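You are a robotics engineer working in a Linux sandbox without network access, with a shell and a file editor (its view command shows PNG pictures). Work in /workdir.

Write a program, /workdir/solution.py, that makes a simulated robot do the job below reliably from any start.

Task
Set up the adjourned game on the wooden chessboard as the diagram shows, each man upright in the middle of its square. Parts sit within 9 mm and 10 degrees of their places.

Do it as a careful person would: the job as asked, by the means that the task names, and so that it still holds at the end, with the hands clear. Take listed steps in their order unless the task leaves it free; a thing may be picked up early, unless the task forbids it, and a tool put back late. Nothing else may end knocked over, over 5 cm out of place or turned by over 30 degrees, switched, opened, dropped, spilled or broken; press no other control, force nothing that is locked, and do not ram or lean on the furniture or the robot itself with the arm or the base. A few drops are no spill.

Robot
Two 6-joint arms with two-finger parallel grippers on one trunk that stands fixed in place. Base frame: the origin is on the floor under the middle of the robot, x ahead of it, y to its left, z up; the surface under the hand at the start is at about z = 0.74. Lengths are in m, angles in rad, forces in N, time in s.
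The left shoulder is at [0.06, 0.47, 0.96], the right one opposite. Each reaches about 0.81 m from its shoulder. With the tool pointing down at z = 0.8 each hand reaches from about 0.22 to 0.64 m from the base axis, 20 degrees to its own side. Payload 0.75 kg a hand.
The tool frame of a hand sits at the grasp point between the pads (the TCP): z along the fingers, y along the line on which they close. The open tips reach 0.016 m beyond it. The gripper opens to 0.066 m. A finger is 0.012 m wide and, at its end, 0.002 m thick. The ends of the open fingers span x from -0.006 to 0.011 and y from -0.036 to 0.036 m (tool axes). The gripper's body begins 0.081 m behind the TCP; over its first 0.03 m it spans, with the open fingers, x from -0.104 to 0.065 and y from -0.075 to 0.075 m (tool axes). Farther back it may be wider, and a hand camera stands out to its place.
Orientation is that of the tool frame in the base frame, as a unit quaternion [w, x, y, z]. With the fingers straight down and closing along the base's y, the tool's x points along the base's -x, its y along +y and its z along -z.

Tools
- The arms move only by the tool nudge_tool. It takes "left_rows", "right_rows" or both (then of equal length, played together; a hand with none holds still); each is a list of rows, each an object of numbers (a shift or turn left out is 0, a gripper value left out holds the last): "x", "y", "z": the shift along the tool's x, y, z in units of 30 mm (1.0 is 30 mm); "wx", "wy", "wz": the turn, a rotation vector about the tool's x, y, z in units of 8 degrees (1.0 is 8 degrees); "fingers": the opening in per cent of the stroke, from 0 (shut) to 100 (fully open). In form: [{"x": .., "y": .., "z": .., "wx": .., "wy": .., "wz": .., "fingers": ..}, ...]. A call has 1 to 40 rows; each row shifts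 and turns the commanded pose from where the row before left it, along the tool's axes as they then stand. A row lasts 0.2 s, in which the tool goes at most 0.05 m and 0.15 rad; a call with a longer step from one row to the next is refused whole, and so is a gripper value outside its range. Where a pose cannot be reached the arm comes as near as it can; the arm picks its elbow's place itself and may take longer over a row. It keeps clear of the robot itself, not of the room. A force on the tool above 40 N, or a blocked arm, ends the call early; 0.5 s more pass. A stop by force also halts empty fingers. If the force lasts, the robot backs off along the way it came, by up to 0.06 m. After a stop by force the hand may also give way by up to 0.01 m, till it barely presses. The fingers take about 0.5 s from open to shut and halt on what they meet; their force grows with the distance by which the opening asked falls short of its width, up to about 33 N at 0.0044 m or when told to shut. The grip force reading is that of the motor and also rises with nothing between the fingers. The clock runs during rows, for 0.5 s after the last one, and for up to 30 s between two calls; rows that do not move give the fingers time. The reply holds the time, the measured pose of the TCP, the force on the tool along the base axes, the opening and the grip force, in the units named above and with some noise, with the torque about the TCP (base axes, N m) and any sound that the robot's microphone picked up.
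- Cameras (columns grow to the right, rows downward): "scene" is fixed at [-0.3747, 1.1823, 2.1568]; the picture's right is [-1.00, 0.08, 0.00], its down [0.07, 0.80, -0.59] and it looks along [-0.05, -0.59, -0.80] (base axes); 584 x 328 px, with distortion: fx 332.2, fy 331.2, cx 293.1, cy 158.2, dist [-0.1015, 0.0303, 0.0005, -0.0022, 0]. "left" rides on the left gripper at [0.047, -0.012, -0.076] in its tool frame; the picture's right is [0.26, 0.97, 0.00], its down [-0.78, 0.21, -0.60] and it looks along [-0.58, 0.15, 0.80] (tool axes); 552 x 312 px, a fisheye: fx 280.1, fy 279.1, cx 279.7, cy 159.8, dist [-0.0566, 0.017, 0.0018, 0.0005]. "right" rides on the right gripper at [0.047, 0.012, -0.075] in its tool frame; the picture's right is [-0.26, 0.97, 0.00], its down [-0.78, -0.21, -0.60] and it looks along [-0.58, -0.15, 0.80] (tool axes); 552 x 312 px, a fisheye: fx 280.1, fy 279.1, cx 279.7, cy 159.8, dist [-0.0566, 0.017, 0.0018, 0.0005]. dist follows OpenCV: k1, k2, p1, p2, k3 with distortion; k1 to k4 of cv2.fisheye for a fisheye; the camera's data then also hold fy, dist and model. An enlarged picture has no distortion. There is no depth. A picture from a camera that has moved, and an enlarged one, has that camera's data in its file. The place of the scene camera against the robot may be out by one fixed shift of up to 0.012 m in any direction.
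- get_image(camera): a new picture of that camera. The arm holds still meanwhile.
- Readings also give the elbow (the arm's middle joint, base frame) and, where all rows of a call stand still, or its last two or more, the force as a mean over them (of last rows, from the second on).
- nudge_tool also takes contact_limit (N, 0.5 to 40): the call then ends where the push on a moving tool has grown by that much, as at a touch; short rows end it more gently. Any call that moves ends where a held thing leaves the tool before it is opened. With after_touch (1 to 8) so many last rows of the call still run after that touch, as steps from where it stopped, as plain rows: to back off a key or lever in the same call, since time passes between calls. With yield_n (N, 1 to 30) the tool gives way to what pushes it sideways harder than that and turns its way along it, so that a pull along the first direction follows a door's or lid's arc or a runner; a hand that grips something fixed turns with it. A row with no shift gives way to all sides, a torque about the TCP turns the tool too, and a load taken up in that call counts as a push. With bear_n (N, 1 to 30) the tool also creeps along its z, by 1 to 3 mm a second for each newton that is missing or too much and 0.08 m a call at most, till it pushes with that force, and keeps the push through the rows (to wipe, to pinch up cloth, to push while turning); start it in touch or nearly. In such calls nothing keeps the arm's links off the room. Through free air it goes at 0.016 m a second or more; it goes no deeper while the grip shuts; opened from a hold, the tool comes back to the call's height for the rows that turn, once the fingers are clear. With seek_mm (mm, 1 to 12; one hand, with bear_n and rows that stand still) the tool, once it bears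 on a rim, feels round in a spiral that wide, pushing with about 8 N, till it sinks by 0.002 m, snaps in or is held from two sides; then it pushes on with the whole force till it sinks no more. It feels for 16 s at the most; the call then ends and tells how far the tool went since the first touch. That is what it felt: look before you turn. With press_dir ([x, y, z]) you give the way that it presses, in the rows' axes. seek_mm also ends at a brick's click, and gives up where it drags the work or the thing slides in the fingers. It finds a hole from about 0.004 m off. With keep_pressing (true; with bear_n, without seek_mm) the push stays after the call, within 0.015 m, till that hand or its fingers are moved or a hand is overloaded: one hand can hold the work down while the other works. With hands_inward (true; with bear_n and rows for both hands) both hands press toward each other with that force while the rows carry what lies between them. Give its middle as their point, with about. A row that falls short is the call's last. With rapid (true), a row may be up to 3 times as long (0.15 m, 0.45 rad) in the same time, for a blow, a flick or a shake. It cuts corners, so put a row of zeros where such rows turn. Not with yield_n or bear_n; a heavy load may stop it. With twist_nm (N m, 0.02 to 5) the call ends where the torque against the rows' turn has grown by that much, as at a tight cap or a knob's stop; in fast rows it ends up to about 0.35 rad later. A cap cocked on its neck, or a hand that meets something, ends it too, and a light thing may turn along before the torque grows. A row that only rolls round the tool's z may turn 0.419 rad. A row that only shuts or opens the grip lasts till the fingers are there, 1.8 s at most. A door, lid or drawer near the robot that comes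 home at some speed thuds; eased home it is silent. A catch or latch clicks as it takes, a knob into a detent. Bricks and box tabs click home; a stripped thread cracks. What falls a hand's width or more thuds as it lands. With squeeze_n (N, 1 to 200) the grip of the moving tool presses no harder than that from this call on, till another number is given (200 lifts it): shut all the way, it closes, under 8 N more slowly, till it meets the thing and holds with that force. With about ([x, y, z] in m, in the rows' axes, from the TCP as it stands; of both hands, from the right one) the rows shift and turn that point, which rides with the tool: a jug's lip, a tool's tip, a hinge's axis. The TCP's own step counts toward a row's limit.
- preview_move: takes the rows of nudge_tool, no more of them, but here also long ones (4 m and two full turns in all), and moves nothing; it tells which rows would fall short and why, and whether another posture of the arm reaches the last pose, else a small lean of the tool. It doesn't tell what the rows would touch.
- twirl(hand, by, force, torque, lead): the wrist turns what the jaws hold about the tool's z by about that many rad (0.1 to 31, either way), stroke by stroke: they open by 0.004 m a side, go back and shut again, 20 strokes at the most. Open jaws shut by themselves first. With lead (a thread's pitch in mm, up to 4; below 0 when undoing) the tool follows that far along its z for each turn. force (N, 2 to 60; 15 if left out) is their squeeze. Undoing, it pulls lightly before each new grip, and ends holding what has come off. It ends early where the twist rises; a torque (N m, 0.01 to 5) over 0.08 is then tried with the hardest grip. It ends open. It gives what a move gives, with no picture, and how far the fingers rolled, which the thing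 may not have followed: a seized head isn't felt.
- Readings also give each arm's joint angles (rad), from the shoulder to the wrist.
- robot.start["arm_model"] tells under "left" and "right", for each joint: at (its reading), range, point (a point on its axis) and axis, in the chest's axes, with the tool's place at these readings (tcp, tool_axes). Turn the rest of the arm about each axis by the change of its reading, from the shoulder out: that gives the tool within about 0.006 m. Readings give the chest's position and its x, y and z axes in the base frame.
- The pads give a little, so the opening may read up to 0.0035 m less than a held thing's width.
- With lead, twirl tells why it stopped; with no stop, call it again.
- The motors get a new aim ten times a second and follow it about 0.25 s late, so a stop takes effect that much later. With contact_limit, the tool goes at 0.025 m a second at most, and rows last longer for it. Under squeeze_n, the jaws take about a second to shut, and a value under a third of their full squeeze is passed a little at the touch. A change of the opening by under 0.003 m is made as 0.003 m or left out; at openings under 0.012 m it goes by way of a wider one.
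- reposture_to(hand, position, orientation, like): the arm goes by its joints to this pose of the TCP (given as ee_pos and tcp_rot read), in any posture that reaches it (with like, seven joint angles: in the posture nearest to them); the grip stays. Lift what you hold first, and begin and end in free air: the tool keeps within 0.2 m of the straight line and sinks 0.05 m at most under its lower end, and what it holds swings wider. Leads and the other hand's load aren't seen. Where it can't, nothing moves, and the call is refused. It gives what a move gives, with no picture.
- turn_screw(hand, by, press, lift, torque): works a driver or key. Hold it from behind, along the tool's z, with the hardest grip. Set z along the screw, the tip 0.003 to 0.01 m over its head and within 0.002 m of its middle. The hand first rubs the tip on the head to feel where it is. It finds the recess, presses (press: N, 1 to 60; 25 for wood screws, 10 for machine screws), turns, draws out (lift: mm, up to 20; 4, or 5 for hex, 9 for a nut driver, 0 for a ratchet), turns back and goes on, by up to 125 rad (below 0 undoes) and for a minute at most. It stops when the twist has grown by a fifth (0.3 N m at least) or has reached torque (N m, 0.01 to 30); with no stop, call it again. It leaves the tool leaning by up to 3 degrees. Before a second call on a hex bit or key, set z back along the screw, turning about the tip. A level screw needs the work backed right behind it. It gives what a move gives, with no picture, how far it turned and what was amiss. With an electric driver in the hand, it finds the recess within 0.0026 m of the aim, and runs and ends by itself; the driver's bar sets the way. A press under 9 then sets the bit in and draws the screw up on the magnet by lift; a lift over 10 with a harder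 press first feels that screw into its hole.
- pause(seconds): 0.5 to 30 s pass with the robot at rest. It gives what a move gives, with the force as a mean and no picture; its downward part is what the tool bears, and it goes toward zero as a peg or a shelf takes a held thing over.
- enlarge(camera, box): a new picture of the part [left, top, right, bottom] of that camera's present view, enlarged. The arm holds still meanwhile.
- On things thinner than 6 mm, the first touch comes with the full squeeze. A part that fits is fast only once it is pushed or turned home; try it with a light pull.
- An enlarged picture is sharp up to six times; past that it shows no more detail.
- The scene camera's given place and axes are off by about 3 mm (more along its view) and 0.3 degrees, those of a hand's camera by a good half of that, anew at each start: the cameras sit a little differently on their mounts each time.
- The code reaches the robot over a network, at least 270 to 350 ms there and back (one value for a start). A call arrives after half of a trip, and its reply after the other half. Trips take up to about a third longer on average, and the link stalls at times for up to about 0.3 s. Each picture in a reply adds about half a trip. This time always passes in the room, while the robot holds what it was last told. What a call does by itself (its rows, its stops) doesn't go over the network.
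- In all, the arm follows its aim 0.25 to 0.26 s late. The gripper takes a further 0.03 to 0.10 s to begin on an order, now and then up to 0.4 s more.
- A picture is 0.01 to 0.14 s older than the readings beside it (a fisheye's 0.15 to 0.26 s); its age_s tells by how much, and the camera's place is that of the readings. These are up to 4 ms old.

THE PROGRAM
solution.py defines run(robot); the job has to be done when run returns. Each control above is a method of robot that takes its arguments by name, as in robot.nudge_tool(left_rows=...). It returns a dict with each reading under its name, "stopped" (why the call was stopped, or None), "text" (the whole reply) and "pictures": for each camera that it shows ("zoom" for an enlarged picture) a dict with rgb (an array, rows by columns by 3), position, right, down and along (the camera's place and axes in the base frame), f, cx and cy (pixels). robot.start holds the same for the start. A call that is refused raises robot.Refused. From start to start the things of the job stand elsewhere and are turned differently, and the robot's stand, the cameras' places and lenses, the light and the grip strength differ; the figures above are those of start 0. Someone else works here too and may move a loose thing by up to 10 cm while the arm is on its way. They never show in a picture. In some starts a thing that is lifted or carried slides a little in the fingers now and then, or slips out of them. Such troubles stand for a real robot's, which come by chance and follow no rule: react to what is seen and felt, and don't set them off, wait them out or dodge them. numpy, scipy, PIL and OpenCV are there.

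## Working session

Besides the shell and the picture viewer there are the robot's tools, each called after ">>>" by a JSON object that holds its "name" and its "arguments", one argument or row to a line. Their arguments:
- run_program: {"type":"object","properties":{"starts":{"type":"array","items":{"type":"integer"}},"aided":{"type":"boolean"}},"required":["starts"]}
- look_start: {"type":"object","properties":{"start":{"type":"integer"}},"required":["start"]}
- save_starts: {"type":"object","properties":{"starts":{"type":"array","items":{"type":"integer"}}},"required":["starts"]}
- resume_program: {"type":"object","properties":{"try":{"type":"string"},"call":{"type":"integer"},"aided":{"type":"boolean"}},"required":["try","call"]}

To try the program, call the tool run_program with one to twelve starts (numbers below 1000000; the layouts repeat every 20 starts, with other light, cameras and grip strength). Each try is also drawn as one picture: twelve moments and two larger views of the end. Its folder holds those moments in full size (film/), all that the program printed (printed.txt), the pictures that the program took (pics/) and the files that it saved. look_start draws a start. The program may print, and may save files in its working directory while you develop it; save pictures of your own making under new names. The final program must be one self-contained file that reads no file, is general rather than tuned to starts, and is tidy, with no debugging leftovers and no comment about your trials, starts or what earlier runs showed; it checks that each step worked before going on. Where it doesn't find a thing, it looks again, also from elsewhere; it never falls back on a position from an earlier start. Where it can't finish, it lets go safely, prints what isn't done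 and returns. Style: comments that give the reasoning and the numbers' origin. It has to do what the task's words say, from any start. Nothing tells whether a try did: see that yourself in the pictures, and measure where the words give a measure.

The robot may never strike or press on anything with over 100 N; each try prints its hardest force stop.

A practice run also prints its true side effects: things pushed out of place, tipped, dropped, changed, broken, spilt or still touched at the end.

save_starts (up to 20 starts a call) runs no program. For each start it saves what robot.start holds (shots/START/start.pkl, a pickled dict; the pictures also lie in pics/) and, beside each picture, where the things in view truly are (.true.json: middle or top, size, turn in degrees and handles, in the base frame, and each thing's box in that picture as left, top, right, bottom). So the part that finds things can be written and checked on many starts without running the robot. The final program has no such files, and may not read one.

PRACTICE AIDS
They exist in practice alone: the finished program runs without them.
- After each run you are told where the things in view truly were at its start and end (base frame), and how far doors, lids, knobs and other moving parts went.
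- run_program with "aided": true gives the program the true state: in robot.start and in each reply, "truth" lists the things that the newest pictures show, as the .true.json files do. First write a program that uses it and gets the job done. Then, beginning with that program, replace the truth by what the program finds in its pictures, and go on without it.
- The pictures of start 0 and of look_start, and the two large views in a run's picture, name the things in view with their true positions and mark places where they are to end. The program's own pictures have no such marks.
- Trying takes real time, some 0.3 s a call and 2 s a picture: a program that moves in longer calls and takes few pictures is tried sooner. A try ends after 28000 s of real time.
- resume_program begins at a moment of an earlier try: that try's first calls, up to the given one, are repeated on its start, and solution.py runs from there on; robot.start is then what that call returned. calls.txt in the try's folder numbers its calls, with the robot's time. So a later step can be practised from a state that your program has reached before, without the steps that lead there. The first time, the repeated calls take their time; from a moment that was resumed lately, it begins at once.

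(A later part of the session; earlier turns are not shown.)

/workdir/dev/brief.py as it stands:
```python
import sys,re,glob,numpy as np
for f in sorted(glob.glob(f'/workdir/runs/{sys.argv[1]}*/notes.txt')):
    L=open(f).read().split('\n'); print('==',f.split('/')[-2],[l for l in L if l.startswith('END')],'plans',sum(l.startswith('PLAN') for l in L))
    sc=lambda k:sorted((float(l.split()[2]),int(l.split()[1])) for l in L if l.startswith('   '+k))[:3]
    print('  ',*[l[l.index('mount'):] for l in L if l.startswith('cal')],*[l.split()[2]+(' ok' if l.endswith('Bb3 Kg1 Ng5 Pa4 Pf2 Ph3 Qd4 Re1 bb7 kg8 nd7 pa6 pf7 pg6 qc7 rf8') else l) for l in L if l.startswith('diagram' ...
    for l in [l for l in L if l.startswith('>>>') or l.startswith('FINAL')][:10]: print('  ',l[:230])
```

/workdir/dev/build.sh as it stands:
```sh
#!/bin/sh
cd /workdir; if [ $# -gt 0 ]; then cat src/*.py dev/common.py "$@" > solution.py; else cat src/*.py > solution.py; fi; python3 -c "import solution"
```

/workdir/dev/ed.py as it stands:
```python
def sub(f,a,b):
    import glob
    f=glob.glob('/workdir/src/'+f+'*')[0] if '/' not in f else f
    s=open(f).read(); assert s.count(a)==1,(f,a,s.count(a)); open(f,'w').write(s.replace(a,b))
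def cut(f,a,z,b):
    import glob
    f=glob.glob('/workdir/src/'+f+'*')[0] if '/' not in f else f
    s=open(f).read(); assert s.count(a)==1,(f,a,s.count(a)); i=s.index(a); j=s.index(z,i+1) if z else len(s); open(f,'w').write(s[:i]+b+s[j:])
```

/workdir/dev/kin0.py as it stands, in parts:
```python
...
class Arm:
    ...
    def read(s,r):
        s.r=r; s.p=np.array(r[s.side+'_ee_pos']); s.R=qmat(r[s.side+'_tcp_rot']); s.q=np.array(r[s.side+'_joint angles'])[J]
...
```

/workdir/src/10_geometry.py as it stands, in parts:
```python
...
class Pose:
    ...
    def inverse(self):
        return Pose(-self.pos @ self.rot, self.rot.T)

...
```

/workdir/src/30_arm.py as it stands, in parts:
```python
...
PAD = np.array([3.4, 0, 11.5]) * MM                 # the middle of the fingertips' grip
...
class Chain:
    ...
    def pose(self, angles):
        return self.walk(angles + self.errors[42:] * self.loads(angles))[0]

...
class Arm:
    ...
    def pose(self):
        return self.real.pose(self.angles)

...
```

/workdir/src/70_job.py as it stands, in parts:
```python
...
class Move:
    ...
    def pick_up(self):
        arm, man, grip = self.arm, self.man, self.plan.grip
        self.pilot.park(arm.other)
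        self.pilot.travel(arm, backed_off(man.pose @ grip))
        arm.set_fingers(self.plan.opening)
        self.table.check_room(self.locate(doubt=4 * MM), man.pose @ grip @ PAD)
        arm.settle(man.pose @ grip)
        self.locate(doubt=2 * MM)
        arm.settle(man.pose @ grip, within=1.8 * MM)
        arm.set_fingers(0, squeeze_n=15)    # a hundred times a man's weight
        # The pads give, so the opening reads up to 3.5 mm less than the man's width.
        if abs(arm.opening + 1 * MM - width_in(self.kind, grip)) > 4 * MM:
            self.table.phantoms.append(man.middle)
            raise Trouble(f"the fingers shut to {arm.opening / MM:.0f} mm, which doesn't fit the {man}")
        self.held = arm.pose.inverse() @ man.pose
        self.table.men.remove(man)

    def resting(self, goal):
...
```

```bash
cd /workdir && cat > /tmp/e.py <<'EOF'
exec(open('/workdir/dev/ed.py').read())
sub('70','''        self.held = arm.pose.inverse() @ man.pose
''','''        self.held = arm.pose.inverse() @ man.pose
        self.held.pos[1] -= (self.held @ grip @ PAD)[1]    # the fingers have centred him
''')
EOF
python3 /tmp/e.py; grep -c STOPPED runs/*/notes.txt | grep -v ":0"; grep -h STOPPED runs/020_start113/notes.txt; dev/build.sh dev/x_trace.py
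```

```text
runs/014_start10/notes.txt:1
runs/015_start11/notes.txt:1
runs/018_start16/notes.txt:1
runs/020_start113/notes.txt:3
runs/022_start10/notes.txt:1
runs/022_start113/notes.txt:1
runs/023_start210/notes.txt:1
STOPPED 282.8 stopped in row 7 (right hand): the held thing left the tool; the commanded pose is now the measured one
STOPPED 751.5 stopped in row 6 (right hand): the held thing left the tool; the commanded pose is now the measured one
STOPPED 871.8 stopped in row 4 (right hand): the held thing left the tool; the commanded pose is now the measured one
```

>>> {"name": "run_program", "arguments": {
  "starts": [4310,5121,6202,7403,8004,9105,1206,2307,3408,4509]
}}

```text
start 4310: the program ran to its end; ended at 957 s after 464 calls; force stops 0; side effects: none; picture: runs/026_start4310/film.png
truly, at the start (base frame, m): wooden chessboard middle [0.535, -0.056, 0.746], turned -88.0 degrees; white wooden king middle [0.455, 0.184, 0.778], turned -102.0 degrees; white wooden queen middle [0.498, 0.246, 0.774], turned 120.0 degrees; white wooden rook middle [0.443, 0.234, 0.765], turned -69.0 degrees; white wooden bishop middle [0.56, 0.248, 0.77], turned -137.0 degrees; white wooden knight middle [0.563, 0.197, 0.767], turned 44.0 degrees; white wooden pawn middle [0.51, 0.189, 0.762], turned 122.0 degrees; white wooden pawn middle [0.619, 0.202, 0.762], turned -134.0 degrees; black wooden king middle [0.462, -0.398, 0.778], turned -170.0 degrees; black wooden queen middle [0.571, -0.386, 0.774], turned 21.0 degrees; black wooden rook middle [0.623, -0.327, 0.765], turned -121.0 degrees; black wooden bishop middle [0.513, -0.339, 0.77], turned -127.0 degrees; black wooden knight middle [0.563, -0.337, 0.767], turned 94.0 degrees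; black wooden pawn middle [0.514, -0.397, 0.762], turned -84.0 degrees; black wooden pawn middle [0.624, -0.381, 0.762], turned -146.0 degrees; black wooden pawn middle [0.453, -0.349, 0.762], turned 175.0 degrees
truly, at the end (base frame, m): wooden chessboard middle [0.535, -0.056, 0.746], turned -88.0 degrees; white wooden king middle [0.405, -0.156, 0.786], turned -135.0 degrees; white wooden queen middle [0.516, -0.04, 0.782], turned 150.0 degrees; white wooden rook middle [0.403, -0.082, 0.773], turned -130.0 degrees; white wooden bishop middle [0.475, 0.036, 0.778], turned -152.0 degrees; white wooden knight middle [0.558, -0.15, 0.775], turned 0.0 degrees; white wooden pawn middle [0.512, 0.076, 0.77], turned 107.0 degrees; white wooden pawn middle [0.482, -0.191, 0.77], turned -163.0 degrees; white wooden pawn middle [0.442, -0.118, 0.77], turned 163.0 degrees; black wooden king middle [0.671, -0.148, 0.786], turned -95.0 degrees; black wooden queen middle [0.628, 0.002, 0.782], turned 21.0 degrees; black wooden rook middle [0.668, -0.11, 0.773], turned -61.0 degrees; black wooden bishop middle [0.624, 0.044, 0.778], turned -95.0 degrees; black wooden knight middle [0.631, -0.033, 0.775], turned 45.0 degrees; black wooden pawn middle [0.597, -0.15, 0.77], turned -23.0 degrees; black wooden pawn middle [0.629, -0.11, 0.77], turned -100.0 degrees

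start 5121: the program ran to its end; ended at 895 s after 436 calls; force stops 0; side effects: none; picture: runs/026_start5121/film.png
truly, at the start (base frame, m): wooden chessboard middle [0.424, -0.007, 0.746], turned -88.0 degrees; white wooden king middle [0.364, 0.234, 0.778], turned -102.0 degrees; white wooden queen middle [0.407, 0.296, 0.774], turned 120.0 degrees; white wooden rook middle [0.352, 0.284, 0.765], turned -68.0 degrees; white wooden bishop middle [0.469, 0.298, 0.77], turned -137.0 degrees; white wooden knight middle [0.473, 0.247, 0.767], turned 44.0 degrees; white wooden pawn middle [0.419, 0.239, 0.762], turned 122.0 degrees; white wooden pawn middle [0.528, 0.252, 0.762], turned -133.0 degrees; white wooden pawn middle [0.519, 0.303, 0.762], turned -151.0 degrees; black wooden king middle [0.377, -0.304, 0.778], turned -179.0 degrees; black wooden queen middle [0.486, -0.309, 0.774], turned 12.0 degrees; black wooden rook middle [0.547, -0.259, 0.765], turned -130.0 degrees; black wooden bishop middle [0.436, -0.254, 0.77], turned -136.0 degrees; black wooden knight middle [0.486, -0.26, 0.767], turned 85.0 degrees; black wooden pawn middle [0.428, -0.311, 0.762], turned -93.0 degrees; black wooden pawn middle [0.539, -0.313, 0.762], turned -155.0 degrees
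truly, at the end (base frame, m): wooden chessboard middle [0.424, -0.007, 0.746], turned -88.0 degrees; white wooden king middle [0.295, -0.108, 0.786], turned -87.0 degrees; white wooden queen middle [0.403, 0.011, 0.782], turned 75.0 degrees; white wooden rook middle [0.292, -0.032, 0.773], turned -83.0 degrees; white wooden bishop middle [0.364, 0.085, 0.778], turned -151.0 degrees; white wooden knight middle [0.448, -0.104, 0.775], turned -45.0 degrees; white wooden pawn middle [0.373, -0.142, 0.77], turned 122.0 degrees; white wooden pawn middle [0.332, -0.07, 0.77], turned -164.0 degrees; white wooden pawn middle [0.4, 0.124, 0.77], turned -166.0 degrees; black wooden king middle [0.563, -0.096, 0.786], turned 166.0 degrees; black wooden queen middle [0.515, 0.051, 0.782], turned -2.0 degrees; black wooden rook middle [0.558, -0.06, 0.773], turned -115.0 degrees; black wooden bishop middle [0.514, 0.092, 0.778], turned -120.0 degrees; black wooden knight middle [0.519, 0.016, 0.775], turned 75.0 degrees; black wooden pawn middle [0.484, -0.101, 0.77], turned -78.0 degrees; black wooden pawn middle [0.476, 0.128, 0.77], turned -113.0 degrees

start 6202: the program ran to its end; ended at 872 s after 397 calls; force stops 0; side effects: none; picture: runs/026_start6202/film.png
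truly, at the start (base frame, m): wooden chessboard middle [0.389, -0.019, 0.746], turned -92.0 degrees; white wooden king middle [0.343, 0.267, 0.778], turned -125.0 degrees; white wooden queen middle [0.406, 0.307, 0.774], turned 97.0 degrees; white wooden rook middle [0.351, 0.318, 0.765], turned -91.0 degrees; white wooden bishop middle [0.464, 0.285, 0.77], turned -160.0 degrees; white wooden knight middle [0.447, 0.237, 0.767], turned 21.0 degrees; white wooden pawn middle [0.395, 0.25, 0.762], turned 99.0 degrees; white wooden pawn middle [0.501, 0.22, 0.762], turned -156.0 degrees; white wooden pawn middle [0.512, 0.269, 0.762], turned -174.0 degrees; black wooden king middle [0.374, -0.339, 0.778], turned -177.0 degrees; black wooden queen middle [0.483, -0.34, 0.774], turned 14.0 degrees; black wooden rook middle [0.541, -0.287, 0.765], turned -127.0 degrees; black wooden bishop middle [0.431, -0.287, 0.77], turned -134.0 degrees; black wooden knight middle [0.48, -0.29, 0.767], turned 87.0 degrees; black wooden pawn middle [0.425, -0.344, 0.762], turned -90.0 degrees; black wooden pawn middle [0.536, -0.341, 0.762], turned -152.0 degrees
truly, at the end (base frame, m): wooden chessboard middle [0.389, -0.019, 0.746], turned -92.0 degrees; white wooden king middle [0.253, -0.11, 0.786], turned 146.0 degrees; white wooden queen middle [0.372, -0.001, 0.782], turned 67.0 degrees; white wooden rook middle [0.256, -0.034, 0.773], turned -106.0 degrees; white wooden bishop middle [0.334, 0.079, 0.778], turned 170.0 degrees; white wooden knight middle [0.404, -0.116, 0.775], turned -45.0 degrees; white wooden pawn middle [0.328, -0.149, 0.77], turned 132.0 degrees; white wooden pawn middle [0.293, -0.073, 0.77], turned 172.0 degrees; white wooden pawn middle [0.375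, 0.114, 0.77], turned 154.0 degrees; black wooden king middle [0.519, -0.118, 0.786], turned -162.0 degrees; black wooden queen middle [0.484, 0.034, 0.782], turned 29.0 degrees; black wooden rook middle [0.519, -0.08, 0.773], turned -113.0 degrees; black wooden bishop middle [0.487, 0.074, 0.778], turned -119.0 degrees; black wooden knight middle [0.485, -0.002, 0.775], turned 75.0 degrees; black wooden pawn middle [0.443, -0.116, 0.77], turned -61.0 degrees; black wooden pawn middle [0.451, 0.11, 0.77], turned -153.0 degrees

start 7403: the program ran to its end; ended at 869 s after 397 calls; force stops 0; side effects: none; picture: runs/026_start7403/film.png
truly, at the start (base frame, m): wooden chessboard middle [0.35, -0.103, 0.746], turned -91.0 degrees; white wooden king middle [0.298, 0.152, 0.778], turned -113.0 degrees; white wooden queen middle [0.352, 0.205, 0.774], turned 109.0 degrees; white wooden rook middle [0.295, 0.204, 0.765], turned -79.0 degrees; white wooden bishop middle [0.413, 0.194, 0.77], turned -148.0 degrees; white wooden knight middle [0.406, 0.144, 0.767], turned 33.0 degrees; white wooden pawn middle [0.352, 0.146, 0.762], turned 111.0 degrees; white wooden pawn middle [0.462, 0.138, 0.762], turned -144.0 degrees; white wooden pawn middle [0.463, 0.19, 0.762], turned -162.0 degrees; black wooden king middle [0.333, -0.443, 0.778], turned -178.0 degrees; black wooden queen middle [0.442, -0.447, 0.774], turned 13.0 degrees; black wooden rook middle [0.502, -0.395, 0.765], turned -129.0 degrees; black wooden bishop middle [0.392, -0.392, 0.77], turned -135.0 degrees; black wooden knight middle [0.441, -0.397, 0.767], turned 86.0 degrees; black wooden pawn middle [0.385, -0.449, 0.762], turned -92.0 degrees; black wooden pawn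 middle [0.496, -0.449, 0.762], turned -154.0 degrees
truly, at the end (base frame, m): wooden chessboard middle [0.35, -0.103, 0.746], turned -91.0 degrees; white wooden king middle [0.215, -0.194, 0.786], turned -97.0 degrees; white wooden queen middle [0.332, -0.085, 0.782], turned 49.0 degrees; white wooden rook middle [0.216, -0.119, 0.773], turned -96.0 degrees; white wooden bishop middle [0.296, -0.007, 0.778], turned -177.0 degrees; white wooden knight middle [0.367, -0.199, 0.775], turned 0.0 degrees; white wooden pawn middle [0.288, -0.237, 0.77], turned 154.0 degrees; white wooden pawn middle [0.254, -0.159, 0.77], turned -179.0 degrees; white wooden pawn middle [0.336, 0.029, 0.77], turned -177.0 degrees; black wooden king middle [0.479, -0.203, 0.786], turned -105.0 degrees; black wooden queen middle [0.446, -0.05, 0.782], turned 73.0 degrees; black wooden rook middle [0.481, -0.163, 0.773], turned -71.0 degrees; black wooden bishop middle [0.446, -0.011, 0.778], turned -61.0 degrees; black wooden knight middle [0.445, -0.087, 0.775], turned 90.0 degrees; black wooden pawn middle [0.411, 0.029, 0.77], turned -121.0 degrees; black wooden pawn middle [0.442, -0.162, 0.77], turned -154.0 degrees
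the black rook is not seen at [ 0.498 -0.397  0.745]; looking again

start 8004: the program ran to its end; ended at 940 s after 450 calls; force stops 0; side effects: none; picture: runs/026_start8004/film.png
truly, at the start (base frame, m): wooden chessboard middle [0.348, -0.059, 0.746], turned -91.0 degrees; white wooden king middle [0.284, 0.208, 0.778], turned -109.0 degrees; white wooden queen middle [0.335, 0.264, 0.774], turned 113.0 degrees; white wooden rook middle [0.278, 0.259, 0.765], turned -76.0 degrees; white wooden bishop middle [0.397, 0.258, 0.77], turned -144.0 degrees; white wooden knight middle [0.393, 0.207, 0.767], turned 37.0 degrees; white wooden pawn middle [0.339, 0.206, 0.762], turned 115.0 degrees; white wooden pawn middle [0.449, 0.205, 0.762], turned -141.0 degrees; white wooden pawn middle [0.447, 0.256, 0.762], turned -158.0 degrees; black wooden king middle [0.328, -0.348, 0.778], turned 180.0 degrees; black wooden queen middle [0.437, -0.356, 0.774], turned 11.0 degrees; black wooden rook middle [0.499, -0.307, 0.765], turned -131.0 degrees; black wooden bishop middle [0.388, -0.3, 0.77], turned -137.0 degrees; black wooden knight middle [0.438, -0.307, 0.767], turned 84.0 degrees; black wooden pawn middle [0.379, -0.356, 0.762], turned -94.0 degrees; black wooden pawn middle [0.49, -0.361, 0.762], turned -156.0 degrees
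truly, at the end (base frame, m): wooden chessboard middle [0.348, -0.059, 0.746], turned -91.0 degrees; white wooden king middle [0.214, -0.154, 0.786], turned -180.0 degrees; white wooden queen middle [0.329, -0.039, 0.782], turned 98.0 degrees; white wooden rook middle [0.214, -0.076, 0.773], turned -120.0 degrees; white wooden bishop middle [0.291, 0.038, 0.778], turned -174.0 degrees; white wooden knight middle [0.364, -0.155, 0.775], turned 0.0 degrees; white wooden pawn middle [0.289, -0.191, 0.77], turned 71.0 degrees; white wooden pawn middle [0.252, -0.116, 0.77], turned -154.0 degrees; white wooden pawn middle [0.331, 0.073, 0.77], turned 167.0 degrees; black wooden king middle [0.479, -0.157, 0.786], turned -150.0 degrees; black wooden queen middle [0.443, -0.004, 0.782], turned -3.0 degrees; black wooden rook middle [0.48, -0.119, 0.773], turned -120.0 degrees; black wooden bishop middle [0.444, 0.033, 0.778], turned -137.0 degrees; black wooden knight middle [0.442, -0.042, 0.775], turned 90.0 degrees; black wooden pawn middle [0.441, -0.117, 0.77], turned -109.0 degrees; black wooden pawn middle [0.406, 0.072, 0.77], turned -160.0 degrees
the left arm didn't get there (stopped in row 5 (left hand): the held thing left the tool; the commanded pose is now the measured one); looking again

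start 9105: the program ran to its end; ended at 907 s after 410 calls; force stops 0; side effects: none; picture: runs/026_start9105/film.png
truly, at the start (base frame, m): wooden chessboard middle [0.372, -0.105, 0.746], turned -93.0 degrees; white wooden king middle [0.294, 0.164, 0.778], turned -102.0 degrees; white wooden queen middle [0.338, 0.225, 0.774], turned 119.0 degrees; white wooden rook middle [0.282, 0.214, 0.765], turned -69.0 degrees; white wooden bishop middle [0.4, 0.226, 0.77], turned -138.0 degrees; white wooden knight middle [0.402, 0.176, 0.767], turned 43.0 degrees; white wooden pawn middle [0.349, 0.168, 0.762], turned 121.0 degrees; black wooden king middle [0.284, -0.416, 0.778], turned -178.0 degrees; black wooden queen middle [0.393, -0.42, 0.774], turned 13.0 degrees; black wooden rook middle [0.453, -0.369, 0.765], turned -129.0 degrees; black wooden bishop middle [0.342, -0.365, 0.77], turned -135.0 degrees; black wooden knight middle [0.392, -0.37, 0.767], turned 86.0 degrees; black wooden pawn middle [0.335, -0.422, 0.762], turned -92.0 degrees; black wooden pawn middle [0.446, -0.422, 0.762], turned -154.0 degrees; black wooden pawn middle [0.281, -0.367, 0.762], turned 167.0 degrees; black chessmen tray middle [0.366, -0.394, 0.747], turned -92.0 degrees
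truly, at the end (base frame, m): wooden chessboard middle [0.372, -0.105, 0.746], turned -93.0 degrees; white wooden king middle [0.233, -0.192, 0.786], turned -72.0 degrees; white wooden queen middle [0.354, -0.086, 0.782], turned 149.0 degrees; white wooden rook middle [0.238, -0.117, 0.773], turned 171.0 degrees; white wooden bishop middle [0.32, -0.007, 0.778], turned -167.0 degrees; white wooden knight middle [0.385, -0.201, 0.775], turned 0.0 degrees; white wooden pawn middle [0.308, -0.234, 0.77], turned 91.0 degrees; white wooden pawn middle [0.273, -0.159, 0.77], turned -123.0 degrees; white wooden pawn middle [0.36, 0.028, 0.77], turned -166.0 degrees; black wooden king middle [0.5, -0.207, 0.786], turned -135.0 degrees; black wooden queen middle [0.468, -0.055, 0.782], turned 45.0 degrees; black wooden rook middle [0.502, -0.17, 0.773], turned -70.0 degrees; black wooden bishop middle [0.474, -0.015, 0.778], turned -56.0 degrees; black wooden knight middle [0.469, -0.092, 0.775], turned 90.0 degrees; black wooden pawn middle [0.464, -0.167, 0.77], turned -92.0 degrees; black wooden pawn middle [0.424, -0.202, 0.77], turned -125.0 degrees
the black rook is not seen at [ 0.457 -0.369  0.745]; looking again

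start 1206: the program ran to its end; ended at 873 s after 397 calls; force stops 0; side effects: none; picture: runs/026_start1206/film.png
truly, at the start (base frame, m): wooden chessboard middle [0.374, -0.058, 0.746], turned -86.0 degrees; white wooden king middle [0.299, 0.207, 0.778], turned -104.0 degrees; white wooden queen middle [0.345, 0.266, 0.774], turned 117.0 degrees; white wooden rook middle [0.289, 0.257, 0.765], turned -71.0 degrees; white wooden bishop middle [0.407, 0.266, 0.77], turned -140.0 degrees; white wooden knight middle [0.408, 0.215, 0.767], turned 41.0 degrees; white wooden pawn middle [0.354, 0.209, 0.762], turned 120.0 degrees; white wooden pawn middle [0.464, 0.217, 0.762], turned -136.0 degrees; white wooden pawn middle [0.457, 0.268, 0.762], turned -153.0 degrees; black wooden king middle [0.315, -0.389, 0.778], turned -175.0 degrees; black wooden queen middle [0.424, -0.387, 0.774], turned 16.0 degrees; black wooden rook middle [0.481, -0.333, 0.765], turned -126.0 degrees; black wooden bishop middle [0.371, -0.335, 0.77], turned -132.0 degrees; black wooden knight middle [0.421, -0.338, 0.767], turned 89.0 degrees; black wooden pawn middle [0.367, -0.392, 0.762], turned -89.0 degrees; black wooden pawn middle [0.478, -0.387, 0.762], turned -151.0 degrees
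truly, at the end (base frame, m): wooden chessboard middle [0.374, -0.058, 0.746], turned -86.0 degrees; white wooden king middle [0.248, -0.161, 0.786], turned -179.0 degrees; white wooden queen middle [0.355, -0.042, 0.782], turned 104.0 degrees; white wooden rook middle [0.241, -0.087, 0.773], turned -161.0 degrees; white wooden bishop middle [0.312, 0.031, 0.778], turned -170.0 degrees; white wooden knight middle [0.399, -0.152, 0.775], turned 15.0 degrees; white wooden pawn middle [0.326, -0.195, 0.77], turned 74.0 degrees; white wooden pawn middle [0.284, -0.123, 0.77], turned -135.0 degrees; white wooden pawn middle [0.346, 0.072, 0.77], turned 176.0 degrees; black wooden king middle [0.512, -0.145, 0.786], turned -131.0 degrees; black wooden queen middle [0.464, 0.003, 0.782], turned 90.0 degrees; black wooden rook middle [0.509, -0.106, 0.773], turned -111.0 degrees; black wooden bishop middle [0.463, 0.043, 0.778], turned -12.0 degrees; black wooden knight middle [0.466, -0.035, 0.775], turned 74.0 degrees; black wooden pawn middle [0.419, 0.077, 0.77], turned -119.0 degrees; black wooden pawn middle [0.472, -0.109, 0.77], turned -151.0 degrees

start 2307: the program ran to its end; ended at 897 s after 424 calls; force stops 0; side effects: none; picture: runs/026_start2307/film.png
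truly, at the start (base frame, m): wooden chessboard middle [0.438, 0.004, 0.746], turned -90.0 degrees; white wooden king middle [0.349, 0.271, 0.778], turned -110.0 degrees; white wooden queen middle [0.4, 0.326, 0.774], turned 112.0 degrees; white wooden rook middle [0.344, 0.323, 0.765], turned -77.0 degrees; white wooden bishop middle [0.462, 0.319, 0.77], turned -145.0 degrees; white wooden knight middle [0.458, 0.269, 0.767], turned 35.0 degrees; white wooden pawn middle [0.404, 0.268, 0.762], turned 114.0 degrees; white wooden pawn middle [0.514, 0.265, 0.762], turned -142.0 degrees; black wooden king middle [0.345, -0.314, 0.778], turned 180.0 degrees; black wooden queen middle [0.454, -0.322, 0.774], turned 11.0 degrees; black wooden rook middle [0.516, -0.273, 0.765], turned -131.0 degrees; black wooden bishop middle [0.405, -0.266, 0.77], turned -137.0 degrees; black wooden knight middle [0.455, -0.273, 0.767], turned 83.0 degrees; black wooden pawn middle [0.396, -0.322, 0.762], turned -94.0 degrees; black wooden pawn middle [0.507, -0.327, 0.762], turned -156.0 degrees; black wooden pawn middle [0.344, -0.265, 0.762], turned 165.0 degrees
truly, at the end (base frame, m): wooden chessboard middle [0.438, 0.004, 0.746], turned -90.0 degrees; white wooden king middle [0.306, -0.094, 0.786], turned 160.0 degrees; white wooden queen middle [0.419, 0.023, 0.782], turned 82.0 degrees; white wooden rook middle [0.305, -0.017, 0.773], turned -92.0 degrees; white wooden bishop middle [0.38, 0.098, 0.778], turned -176.0 degrees; white wooden knight middle [0.459, -0.092, 0.775], turned -45.0 degrees; white wooden pawn middle [0.382, -0.131, 0.77], turned 144.0 degrees; white wooden pawn middle [0.344, -0.054, 0.77], turned -155.0 degrees; white wooden pawn middle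 [0.419, 0.137, 0.77], turned 171.0 degrees; black wooden king middle [0.571, -0.091, 0.786], turned -105.0 degrees; black wooden queen middle [0.531, 0.061, 0.782], turned 70.0 degrees; black wooden bishop middle [0.53, 0.1, 0.778], turned -122.0 degrees; black wooden knight middle [0.533, 0.024, 0.775], turned 45.0 degrees; black wooden pawn middle [0.493, 0.136, 0.77], turned -50.0 degrees; black wooden pawn middle [0.534, -0.052, 0.77], turned -125.0 degrees; black wooden pawn middle [0.494, -0.093, 0.77], turned 135.0 degrees

start 3408: the program ran to its end; ended at 883 s after 406 calls; force stops 0; side effects: none; picture: runs/026_start3408/film.png
truly, at the start (base frame, m): wooden chessboard middle [0.423, -0.111, 0.746], turned -91.0 degrees; white wooden king middle [0.335, 0.118, 0.778], turned -107.0 degrees; white wooden queen middle [0.383, 0.176, 0.774], turned 115.0 degrees; white wooden rook middle [0.327, 0.169, 0.765], turned -74.0 degrees; white wooden bishop middle [0.445, 0.172, 0.77], turned -143.0 degrees; white wooden knight middle [0.443, 0.121, 0.767], turned 38.0 degrees; white wooden pawn middle [0.389, 0.118, 0.762], turned 117.0 degrees; white wooden pawn middle [0.5, 0.121, 0.762], turned -139.0 degrees; white wooden pawn middle [0.495, 0.172, 0.762], turned -156.0 degrees; black wooden king middle [0.368, -0.404, 0.778], turned 175.0 degrees; black wooden queen middle [0.476, -0.42, 0.774], turned 6.0 degrees; black wooden rook middle [0.541, -0.376, 0.765], turned -135.0 degrees; black wooden bishop middle [0.432, -0.36, 0.77], turned -142.0 degrees; black wooden knight middle [0.481, -0.37, 0.767], turned 79.0 degrees; black wooden pawn middle [0.419, -0.416, 0.762], turned -98.0 degrees; black wooden pawn middle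 [0.529, -0.428, 0.762], turned -160.0 degrees
truly, at the end (base frame, m): wooden chessboard middle [0.423, -0.111, 0.746], turned -91.0 degrees; white wooden king middle [0.291, -0.204, 0.786], turned -166.0 degrees; white wooden queen middle [0.406, -0.093, 0.782], turned 135.0 degrees; white wooden rook middle [0.292, -0.131, 0.773], turned -149.0 degrees; white wooden bishop middle [0.369, -0.016, 0.778], turned -158.0 degrees; white wooden knight middle [0.441, -0.206, 0.775], turned 0.0 degrees; white wooden pawn middle [0.363, -0.244, 0.77], turned 133.0 degrees; white wooden pawn middle [0.327, -0.167, 0.77], turned -124.0 degrees; white wooden pawn middle [0.405, 0.022, 0.77], turned -167.0 degrees; black wooden king middle [0.554, -0.208, 0.786], turned -139.0 degrees; black wooden queen middle [0.519, -0.058, 0.782], turned 18.0 degrees; black wooden rook middle [0.556, -0.17, 0.773], turned -120.0 degrees; black wooden bishop middle [0.521, -0.017, 0.778], turned -65.0 degrees; black wooden knight middle [0.52, -0.096, 0.775], turned 90.0 degrees; black wooden pawn middle [0.479, -0.207, 0.77], turned -77.0 degrees; black wooden pawn middle [0.516, -0.17, 0.77], turned -146.0 degrees
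the black pawn is not seen at [ 0.416 -0.416  0.745]; looking again
the left arm didn't get there (stopped in row 6 (left hand): the held thing left the tool; the commanded pose is now the measured one); looking again

start 4509: the program ran to its end; ended at 814 s after 380 calls; force stops 0; side effects: none; picture: runs/026_start4509/film.png
truly, at the start (base frame, m): wooden chessboard middle [0.358, -0.009, 0.746], turned -92.0 degrees; white wooden king middle [0.288, 0.277, 0.778], turned -124.0 degrees; white wooden queen middle [0.351, 0.318, 0.774], turned 98.0 degrees; white wooden rook middle [0.296, 0.328, 0.765], turned -90.0 degrees; white wooden bishop middle [0.41, 0.297, 0.77], turned -159.0 degrees; white wooden knight middle [0.393, 0.249, 0.767], turned 22.0 degrees; white wooden pawn middle [0.341, 0.261, 0.762], turned 100.0 degrees; white wooden pawn middle [0.447, 0.232, 0.762], turned -155.0 degrees; white wooden pawn middle [0.458, 0.282, 0.762], turned -173.0 degrees; black wooden king middle [0.289, -0.315, 0.778], turned -171.0 degrees; black wooden queen middle [0.397, -0.306, 0.774], turned 20.0 degrees; black wooden rook middle [0.451, -0.248, 0.765], turned -122.0 degrees; black wooden bishop middle [0.341, -0.258, 0.77], turned -128.0 degrees; black wooden knight middle [0.391, -0.257, 0.767], turned 93.0 degrees; black wooden pawn middle [0.341, -0.315, 0.762], turned -85.0 degrees; black wooden pawn middle [0.451, -0.302, 0.762], turned -147.0 degrees
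truly, at the end (base frame, m): wooden chessboard middle [0.358, -0.009, 0.746], turned -92.0 degrees; white wooden king middle [0.223, -0.1, 0.786], turned 146.0 degrees; white wooden queen middle [0.34, 0.01, 0.782], turned 68.0 degrees; white wooden rook middle [0.223, -0.024, 0.773], turned -120.0 degrees; white wooden bishop middle [0.303, 0.088, 0.778], turned 169.0 degrees; white wooden knight middle [0.374, -0.107, 0.775], turned -45.0 degrees; white wooden pawn middle [0.262, -0.064, 0.77], turned 85.0 degrees; white wooden pawn middle [0.297, -0.142, 0.77], turned -155.0 degrees; white wooden pawn middle [0.342, 0.125, 0.77], turned 139.0 degrees; black wooden king middle [0.488, -0.109, 0.786], turned -141.0 degrees; black wooden queen middle [0.455, 0.044, 0.782], turned 5.0 degrees; black wooden rook middle [0.489, -0.07, 0.773], turned -107.0 degrees; black wooden bishop middle [0.454, 0.086, 0.778], turned -114.0 degrees; black wooden knight middle [0.455, 0.007, 0.775], turned 75.0 degrees; black wooden pawn middle [0.421, 0.123, 0.77], turned -129.0 degrees; black wooden pawn middle [0.411, -0.106, 0.77], turned -132.0 degrees
```

```bash
cd /workdir; python3 dev/brief.py 026 | grep -v "mount" | cut -c1-190; for r in 8004 3408; do grep -B5 -A12 "STOPPED" runs/026_start$r/notes.txt | cut -c1-170; done
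```

```text
== 026_start1206 ['END 872.6 real 1471 cpu 166 136 pics 261 calls'] plans 18
   FINAL Pa4:1.8 pa6:2.2 Bb3:2.3 bb7:1.2 qc7:2.2 Qd4:1.7 nd7:2.9 Re1:1.1 Pf2:1.3 pf7:1.0 rf8:1.6 Kg1:1.2 Ng5:1.0 pg6:1.4 kg8:2.1 Ph3:0.3
== 026_start2307 ['END 897.3 real 1617 cpu 197 142 pics 282 calls'] plans 19
   FINAL Pa4:1.3 pa6:1.5 Bb3:0.4 bb7:1.8 qc7:2.0 Qd4:0.5 nd7:1.0 Re1:1.2 Pf2:0.4 pf7:1.2 rf8:2.0 Kg1:2.2 Ng5:1.5 pg6:2.2 kg8:1.5 Ph3:1.2
== 026_start3408 ['END 882.8 real 1593 cpu 200 140 pics 266 calls'] plans 18
   >>> 319.4 the black pawn is not seen at [ 0.416 -0.416  0.745]; looking again
   >>> 610.1 the left arm didn't get there (stopped in row 6 (left hand): the held thing left the tool; the commanded pose is now the measured one); looking again
   FINAL Pa4:1.1 pa6:1.0 Bb3:1.1 bb7:1.2 qc7:2.3 Qd4:2.1 nd7:2.6 Re1:3.1 Pf2:0.7 pf7:1.1 rf8:0.7 Kg1:2.3 Ng5:0.3 pg6:0.4 kg8:0.9 Ph3:1.5
== 026_start4310 ['END 956.7 real 1573 cpu 178 156 pics 308 calls'] plans 22
   FINAL Pa4:0.7 pa6:0.0 Bb3:1.1 bb7:2.7 qc7:1.7 Qd4:2.3 nd7:1.7 Re1:2.2 Pf2:1.0 pf7:2.7 rf8:2.2 Kg1:0.9 Ng5:0.8 pg6:1.6 kg8:1.5 Ph3:0.9
== 026_start4509 ['END 813.5 real 1367 cpu 177 131 pics 249 calls'] plans 17
   FINAL Pa4:0.5 pa6:2.3 Bb3:0.2 bb7:3.0 qc7:0.9 Qd4:1.2 nd7:1.4 Re1:0.7 Pf2:1.3 pf7:0.6 rf8:0.7 Kg1:1.2 Ng5:2.5 pg6:1.0 kg8:1.1 Ph3:2.1
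== 026_start5121 ['END 895.1 real 1620 cpu 193 141 pics 295 calls'] plans 19
   FINAL Pa4:0.9 pa6:0.8 Bb3:1.4 bb7:0.8 qc7:2.5 Qd4:1.0 nd7:1.6 Re1:1.1 Pf2:1.9 pf7:1.7 rf8:1.5 Kg1:0.7 Ng5:3.0 pg6:1.2 kg8:2.1 Ph3:0.9
== 026_start6202 ['END 871.9 real 1492 cpu 180 136 pics 261 calls'] plans 18
   FINAL Pa4:1.4 pa6:2.4 Bb3:1.2 bb7:0.4 qc7:1.6 Qd4:2.3 nd7:1.1 Re1:0.2 Pf2:0.4 pf7:1.0 rf8:0.8 Kg1:0.6 Ng5:1.7 pg6:0.8 kg8:0.4 Ph3:0.8
== 026_start7403 ['END 869.3 real 1431 cpu 171 136 pics 261 calls'] plans 18
   >>> 195.2 the black rook is not seen at [ 0.498 -0.397  0.745]; looking again
   FINAL Pa4:1.7 pa6:1.4 Bb3:0.2 bb7:1.4 qc7:1.2 Qd4:1.2 nd7:1.0 Re1:0.9 Pf2:1.5 pf7:1.7 rf8:1.1 Kg1:0.7 Ng5:0.5 pg6:1.0 kg8:2.3 Ph3:2.7
== 026_start8004 ['END 939.4 real 1596 cpu 183 142 pics 308 calls'] plans 19
   >>> 716.2 the left arm didn't get there (stopped in row 5 (left hand): the held thing left the tool; the commanded pose is now the measured one); looking again
   FINAL Pa4:1.0 pa6:1.1 Bb3:1.5 bb7:1.6 qc7:0.7 Qd4:0.7 nd7:0.8 Re1:0.3 Pf2:1.8 pf7:0.5 rf8:1.5 Kg1:2.1 Ng5:1.4 pg6:1.9 kg8:0.5 Ph3:0.9
== 026_start9105 ['END 906.7 real 1574 cpu 189 141 pics 269 calls'] plans 19
   >>> 266.9 the black rook is not seen at [ 0.457 -0.369  0.745]; looking again
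   FINAL Pa4:0.3 pa6:1.4 Bb3:0.5 bb7:2.5 qc7:2.3 Qd4:1.1 nd7:1.3 Re1:0.3 Pf2:2.6 pf7:0.5 rf8:0.5 Kg1:1.1 Ng5:0.6 pg6:1.2 kg8:1.2 Ph3:0.6
   locate 109 0.69 [ -1.1 -0.2 ] 
PLAN 693.0 white king left  effort 1.3 [ 290.4 206.9 745.8 ] to [ -3.5 -2.5 ] tilt 0 lean 20 20 twist 49 1 cpu 1
   locate 110 0.73 [ 0.3 0.0 ] 
   locate 111 0.65 [ 0.4 -0.0 ] 
   shut 14.4 of 16.0 head at [ 2.7 0.0 12.4 ]
STOPPED 716.2 stopped in row 5 (left hand): the held thing left the tool; the commanded pose is now the measured one
>>> 716.2 the left arm didn't get there (stopped in row 5 (left hand): the held thing left the tool; the commanded pose is now the measured one); looking again
survey 736.3 pic 115 [ 291.6 208.9 753.8 ] cpu 13 B:0.76 K:0.72 P:0.46 missing  n 16
PLAN 736.3 white king left  effort 1.3 [ 290.5 209.4 745.8 ] to [ -3.5 -2.5 ] tilt 0 lean 20 20 twist 49 1 cpu 1
   locate 116 0.73 [ 0.5 -0.2 ] 
   locate 117 0.64 [ -0.0 -0.1 ] 
   shut 14.3 of 16.0 head at [ 3.0 0.0 12.9 ]
   inhand 118 0.54 op 14.3 head [ 4.3 0.1 11.7 ] turn [ -0.4 -0.2 0.1 ] tilt 0 
   inhand 119 0.54 op 14.3 head [ 4.2 0.3 11.5 ] turn [ 0.3 0.1 -0.1 ] tilt 0 
   locate 120 0.69 [ 1.3 -2.1 ] 
PLAN 792.6 white bishop left  effort 0.1 [ 402.2 257.0 745.8 ] to [ -1.5 2.5 ] tilt 0 lean -0 -0 twist 2 1 cpu 1
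   locate 121 0.80 [ 0.6 -0.5 ] 
   locate 122 0.71 [ 0.1 0.0 ] 
PLAN 590.8 white pawn left  effort 0.2 [ 493.3 171.3 744.9 ] to [ -0.5 3.5 ] tilt 0 lean -0 -0 twist -10 -7 cpu 1
   locate 97 0.70 [ 0.5 -0.1 ] 
   locate 98 0.62 [ -0.7 0.1 ] 
   shut 11.3 of 12.2 head at [ 4.4 0.0 11.2 ]
   inhand 99 0.76 op 11.3 head [ 5.7 -0.1 10.3 ] turn [ 0.0 0.9 0.0 ] tilt 1 
STOPPED 610.1 stopped in row 6 (left hand): the held thing left the tool; the commanded pose is now the measured one
>>> 610.1 the left arm didn't get there (stopped in row 6 (left hand): the held thing left the tool; the commanded pose is now the measured one); looking again
survey 629.7 pic 103 [ 405.9 21.3 752.9 ] cpu 13 K:0.82 p:0.76 B:0.75 N:0.71 b:0.67 Q:0.58 P:0.59 missing  n 16
PLAN 629.7 white knight left  effort 4.2 [ 441.2 120.8 744.9 ] to [ -3.0 3.0 ] tilt 0 lean -0 -0 twist -102 -28 cpu 5
   locate 104 0.68 [ 0.0 -0.3 ] 
   locate 105 0.63 [ -0.0 0.1 ] 
   shut 9.0 of 9.6 head at [ 3.8 -0.0 11.8 ]
   inhand 106 0.64 op 9.0 head [ 3.9 0.0 11.2 ] turn [ 0.3 -0.0 2.0 ] tilt 0 
   inhand 107 0.60 op 9.0 head [ 4.0 -0.1 11.4 ] turn [ -0.7 -1.7 3.4 ] tilt 2 
   locate 108 0.60 [ -0.3 2.3 ] 
PLAN 680.6 white knight right  effort 0.2 [ 308.0 6.4 752.9 ] to [ 0.5 -2.5 ] tilt 0 lean -0 -0 twist 26 -35 cpu 1
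   locate 109 0.64 [ 0.4 -1.2 ] 
   locate 110 0.53 [ 0.3 0.4 ] 
```

```bash
cd /workdir && cat dev/mc_plan.py; cat dev/x_drop.py; wc -l src/*.py; for r in 014_start10 015_start11 018_start16 020_start113 022_start10 022_start113 023_start210; do echo == $r; grep -A4 STOPPED runs/$r/notes.txt | grep "survey\|PLAN" | cut -c1-170; done
```

```text
exec(open('dev/sim_plan.py').read())
exec(open('dev/an25.py').read().split("\n",1)[1].split("if __name__")[0])
rng=np.random.default_rng(int(sys.argv[1])); runs=['014_start10','014_start6','014_start8','014_start9']; TR={}
for it in range(int(sys.argv[2])):
    run=runs[it%4]; J=job(run); T=J.table
    if run not in TR:
        for i,e,V in itertools.islice(surveys(load2(run)),2): T.find_trays(V,e['spot'])
        TR[run]=T.trays; assert len(T.trays)==2
    T.trays=TR[run]
    order=sorted(POS,key=J.urgency)[::-1]; n=rng.integers(16); used=[]
    for sq in order[:n+1]:
        m=[m for m in T.men if m.letter==POS[sq] and m not in used][0]; used.append(m); m.pose=Pose(J.board.middle_of(sq))
    where=rng.choice(['board','tray','table'])
    while True:
        p=m.kind.lying[rng.integers(len(m.kind.lying))]; tr=T.trays[rng.integers(2)]
        c={'board':J.board.pose@np.r_[rng.uniform(-.15,.15,2),0],'tray':tr@np.r_[rng.uniform(-1,1,2)*FELT_HALF,0],'table':J.board.pose@np.r_[rng.uniform(-.18,.18),rng.uniform(-.3,.3),-BOARD_THICK]}[where]
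        m.pose=p.shifted(c-p@m.kind.middle*[1,1,0]); X=m.points
        dt=min((np.abs(t.inverse()@X)[:,:2]-FELT_HALF).max(1).min() for t in T.trays); db=(np.abs(J.board.pose.inverse()@X)[:,:2].max(1)-BOARD_HALF).min()
        dm=min(norm(X[:,None]-o.points).min() for o in T.others(m)); inn=-(np.abs(tr.inverse()@X)[:,:2]-FELT_HALF).max()
        if min(apart(X,o.pose.pos).min()-o.kind.radius for o in T.others(m))<0: continue
        if where=='tray' and 0<inn<.003 or where=='table' and 0<min(dt-.006,db)<.01 or where=='board' and (dm<.02 or n<2): break
    t=time.time(); pl=None
    for stage in (0,1):
      for slack in (16*MM,8*MM):
        pl=pl or Planner(J.arms,T,m,slack,[]).plan(J.board.middle_of(sq),0)
      if pl: break
      for s2 in order[n+1:]*(1-stage):
        o=[x for x in T.men if x.letter==POS[s2] and x not in used][0]; used.append(o); o.pose=Pose(J.board.middle_of(s2))
    print(run[4:],it,n,m.letter,where,m.middle[:2]*1e3,'%.0f'%(heading_of(m.pose.rot[:,2])/DEG),'stage',stage,'NONE' if not pl else '%.1f %s z%.0f slack %.0f roll %.0f'%(pl.effort,'relay' if is_lying(pl.goal) else 'up',(pl.grip@PAD)[2]*1e3,(pl.opening-width_in(m.kind,pl.grip))*1e3,np.arcsin((m.pose@pl.grip).rot[2,1])/DEG),'cpu %.0f'%(time.time()-t),flush=True)
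RNG=[None]; ARMED=[False]; DROPS=[0]
_bo=Move.bring_over
def _b(s,goal):
    if RNG[0] is None: RNG[0]=np.random.default_rng(int(abs(s.man.pose.pos.sum())*1e6))
    ARMED[0]=DROPS[0]<6 and not is_lying(s.man.pose) and RNG[0].random()<0.33
    try: return _bo(s,goal)
    finally: ARMED[0]=False
Move.bring_over=_b
_nt=Rb.nudge_tool
def _n(s,**k):
    if not ARMED[0]: return _nt(s,**k)
    ARMED[0]=False; DROPS[0]+=1; (key,rows),=k.items(); i=int(RNG[0].integers(1,len(rows)-2)); rows=rows[:i+3]; rows[i]['fingers']=70.0
    _nt(s,**{key:rows}); r=dict(_nt(s,**{key:[{'fingers':0.0}]})); r['stopped']='TEST DROP'; return r
Rb.nudge_tool=_n
  155 src/10_geometry.py
  200 src/20_view.py
  344 src/30_arm.py
  144 src/40_board.py
  102 src/45_diagram.py
  192 src/50_men.py
  146 src/55_table.py
  175 src/60_plan.py
  205 src/65_body.py
  225 src/70_job.py
 1888 total
== 014_start10
survey 417.2 pic 67 [ 458.5 -401.0 752.3 ] cpu 13 p:0.69 p:0.60 missing k n 15
survey 417.2 pic 67 [ 458.5 -401.0 752.3 ] cpu 25 k_:0.50 missing  n 16
PLAN 417.2 black king right lying effort 8.4 [ 449.2 -384.6 758.3 ] to [ 3.5 -2.5 ] tilt 0 lean 52 -45 twist -90 -147 cpu 16
== 015_start11
PLAN 2298.0 black queen right  effort 4.5 [ 565.6 -101.1 751.5 ] to [ 2.5 1.5 ] tilt 0 lean 35 35 twist 24 -13 cpu 0
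== 018_start16
survey 566.6 pic 82 [ 452.3 -113.0 754.3 ] cpu 15 p:0.78 p:0.69 n:0.70 k:0.63 r:0.46 missing  n 16
PLAN 566.6 black pawn right  effort 3.3 [ 359.1 -333.3 746.3 ] to [ -1.5 0.0 ] tilt 0 lean -0 -0 twist 5 2 cpu 14
== 020_start113
survey 303.0 pic 50 [ 386.9 -291.5 754.1 ] cpu 18 p:0.62 b:0.57 p:0.55 p:0.53 missing k n 15
survey 303.0 pic 50 [ 386.9 -291.5 754.1 ] cpu 33 k_:0.39 missing  n 16
PLAN 303.0 black king right lying effort 14.8 [ 410.3 -322.0 760.9 ] to [ -3.0 -3.9 ] tilt 96 lean 10 10 twist -21 36 cpu 31
survey 770.4 pic 96 [ 323.5 -117.4 754.1 ] cpu 16 p:0.64 missing k n 15
survey 770.4 pic 96 [ 323.5 -117.4 754.1 ] cpu 30 k_:0.49 missing  n 16
PLAN 770.4 black king right lying effort 10.6 [ 332.1 -99.5 767.6 ] to [ -3.0 -3.9 ] tilt 96 lean 10 9 twist 32 36 cpu 27
survey 890.5 pic 107 [ 319.9 -113.3 754.1 ] cpu 15 p:0.70 missing k n 15
survey 890.5 pic 107 [ 319.9 -113.3 754.1 ] cpu 28 k_:0.50 missing  n 16
PLAN 890.5 black king right lying effort 7.4 [ 298.9 -162.2 768.8 ] to [ 3.5 -2.5 ] tilt 2 lean -40 56 twist 27 40 cpu 30
== 022_start10
survey 358.0 pic 56 [ 404.0 -158.6 753.1 ] cpu 15 K:0.70 missing  n 16
PLAN 358.0 white queen right  effort 7.3 [ 514.7 -43.1 753.1 ] to [ 3.5 0.5 ] tilt 0 lean 52 52 twist -44 10 cpu 6
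== 022_start113
survey 1349.7 pic 139 [ 424.8 -6.2 753.7 ] cpu 10 q:0.61 missing Q n 15
survey 1349.7 pic 139 [ 424.8 -6.2 753.7 ] cpu 19 Q_:0.56 missing  n 16
PLAN 1349.7 white queen right lying effort 11.3 [ 429.8 -26.6 767.8 ] to [ -1.4 -3.7 ] tilt 96 lean -0 0 twist -95 51 cpu 46
== 023_start210
survey 553.4 pic 91 [ 473.6 34.2 753.2 ] cpu 18 K:0.87 P:0.82 p:0.75 Q:0.63 q:0.55 B:0.52 missing  n 16
PLAN 553.4 white pawn left  effort 0.5 [ 509.3 185.3 745.2 ] to [ -0.5 3.5 ] tilt 0 lean 10 10 twist 2 -4 cpu 1
```

```bash
cd /workdir && (timeout 560 python3 dev/mc_plan.py 11 40 > /tmp/mc1.txt 2>&1 & timeout 560 python3 dev/mc_plan.py 12 40 > /tmp/mc2.txt 2>&1; wait); cat /tmp/mc1.txt /tmp/mc2.txt | wc -l; cat /tmp/mc1.txt /tmp/mc2.txt | grep -v "stage 0" ; head -5 /tmp/mc1.txt
```

```text
49
start10 0 2 b board [ 652.7    2.3] -100 stage 1 NONE cpu 15
start10 8 1 n tray [ 619.1  228.1] -140 stage 1 20.0 up z27 slack 16 roll 0 cpu 18
start9 11 9 Q table [ 418.1 -201.4] 0 stage 1 NONE cpu 27
start8 14 12 P table [ 544.3  104.1] 100 stage 1 NONE cpu 17
start9 15 0 n table [ 477.2  181.4] 0 stage 1 NONE cpu 35
start10 16 6 p tray [ 606.7 -395.6] 130 stage 1 11.7 relay z28 slack 16 roll 0 cpu 15
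start8 18 4 r board [558.7 -14.8] 70 stage 1 NONE cpu 23
start10 0 9 B board [ 655.0   11.8] -40 stage 1 NONE cpu 14
start10 4 6 p table [ 636.5 -281.9] 20 stage 1 NONE cpu 16
start9 19 1 r tray [ 297.2 -257.3] -50 stage 1 7.1 up z33 slack 16 roll 0 cpu 28
start10 0 2 b board [ 652.7    2.3] -100 stage 1 NONE cpu 15
start6 1 1 n tray [ 455.3 -396.8] -20 stage 0 17.4 relay z3 slack 8 roll -29 cpu 52
start8 2 8 R tray [ 317.0  172.7] 60 stage 0 23.3 relay z33 slack 8 roll 15 cpu 26
start9 3 6 k board [446.1 -39.0] -50 stage 0 15.6 relay z6 slack 8 roll 15 cpu 45
start10 4 0 q table [ 476.9 -275.6] -80 stage 0 12.3 relay z50 slack 16 roll 0 cpu 32
```

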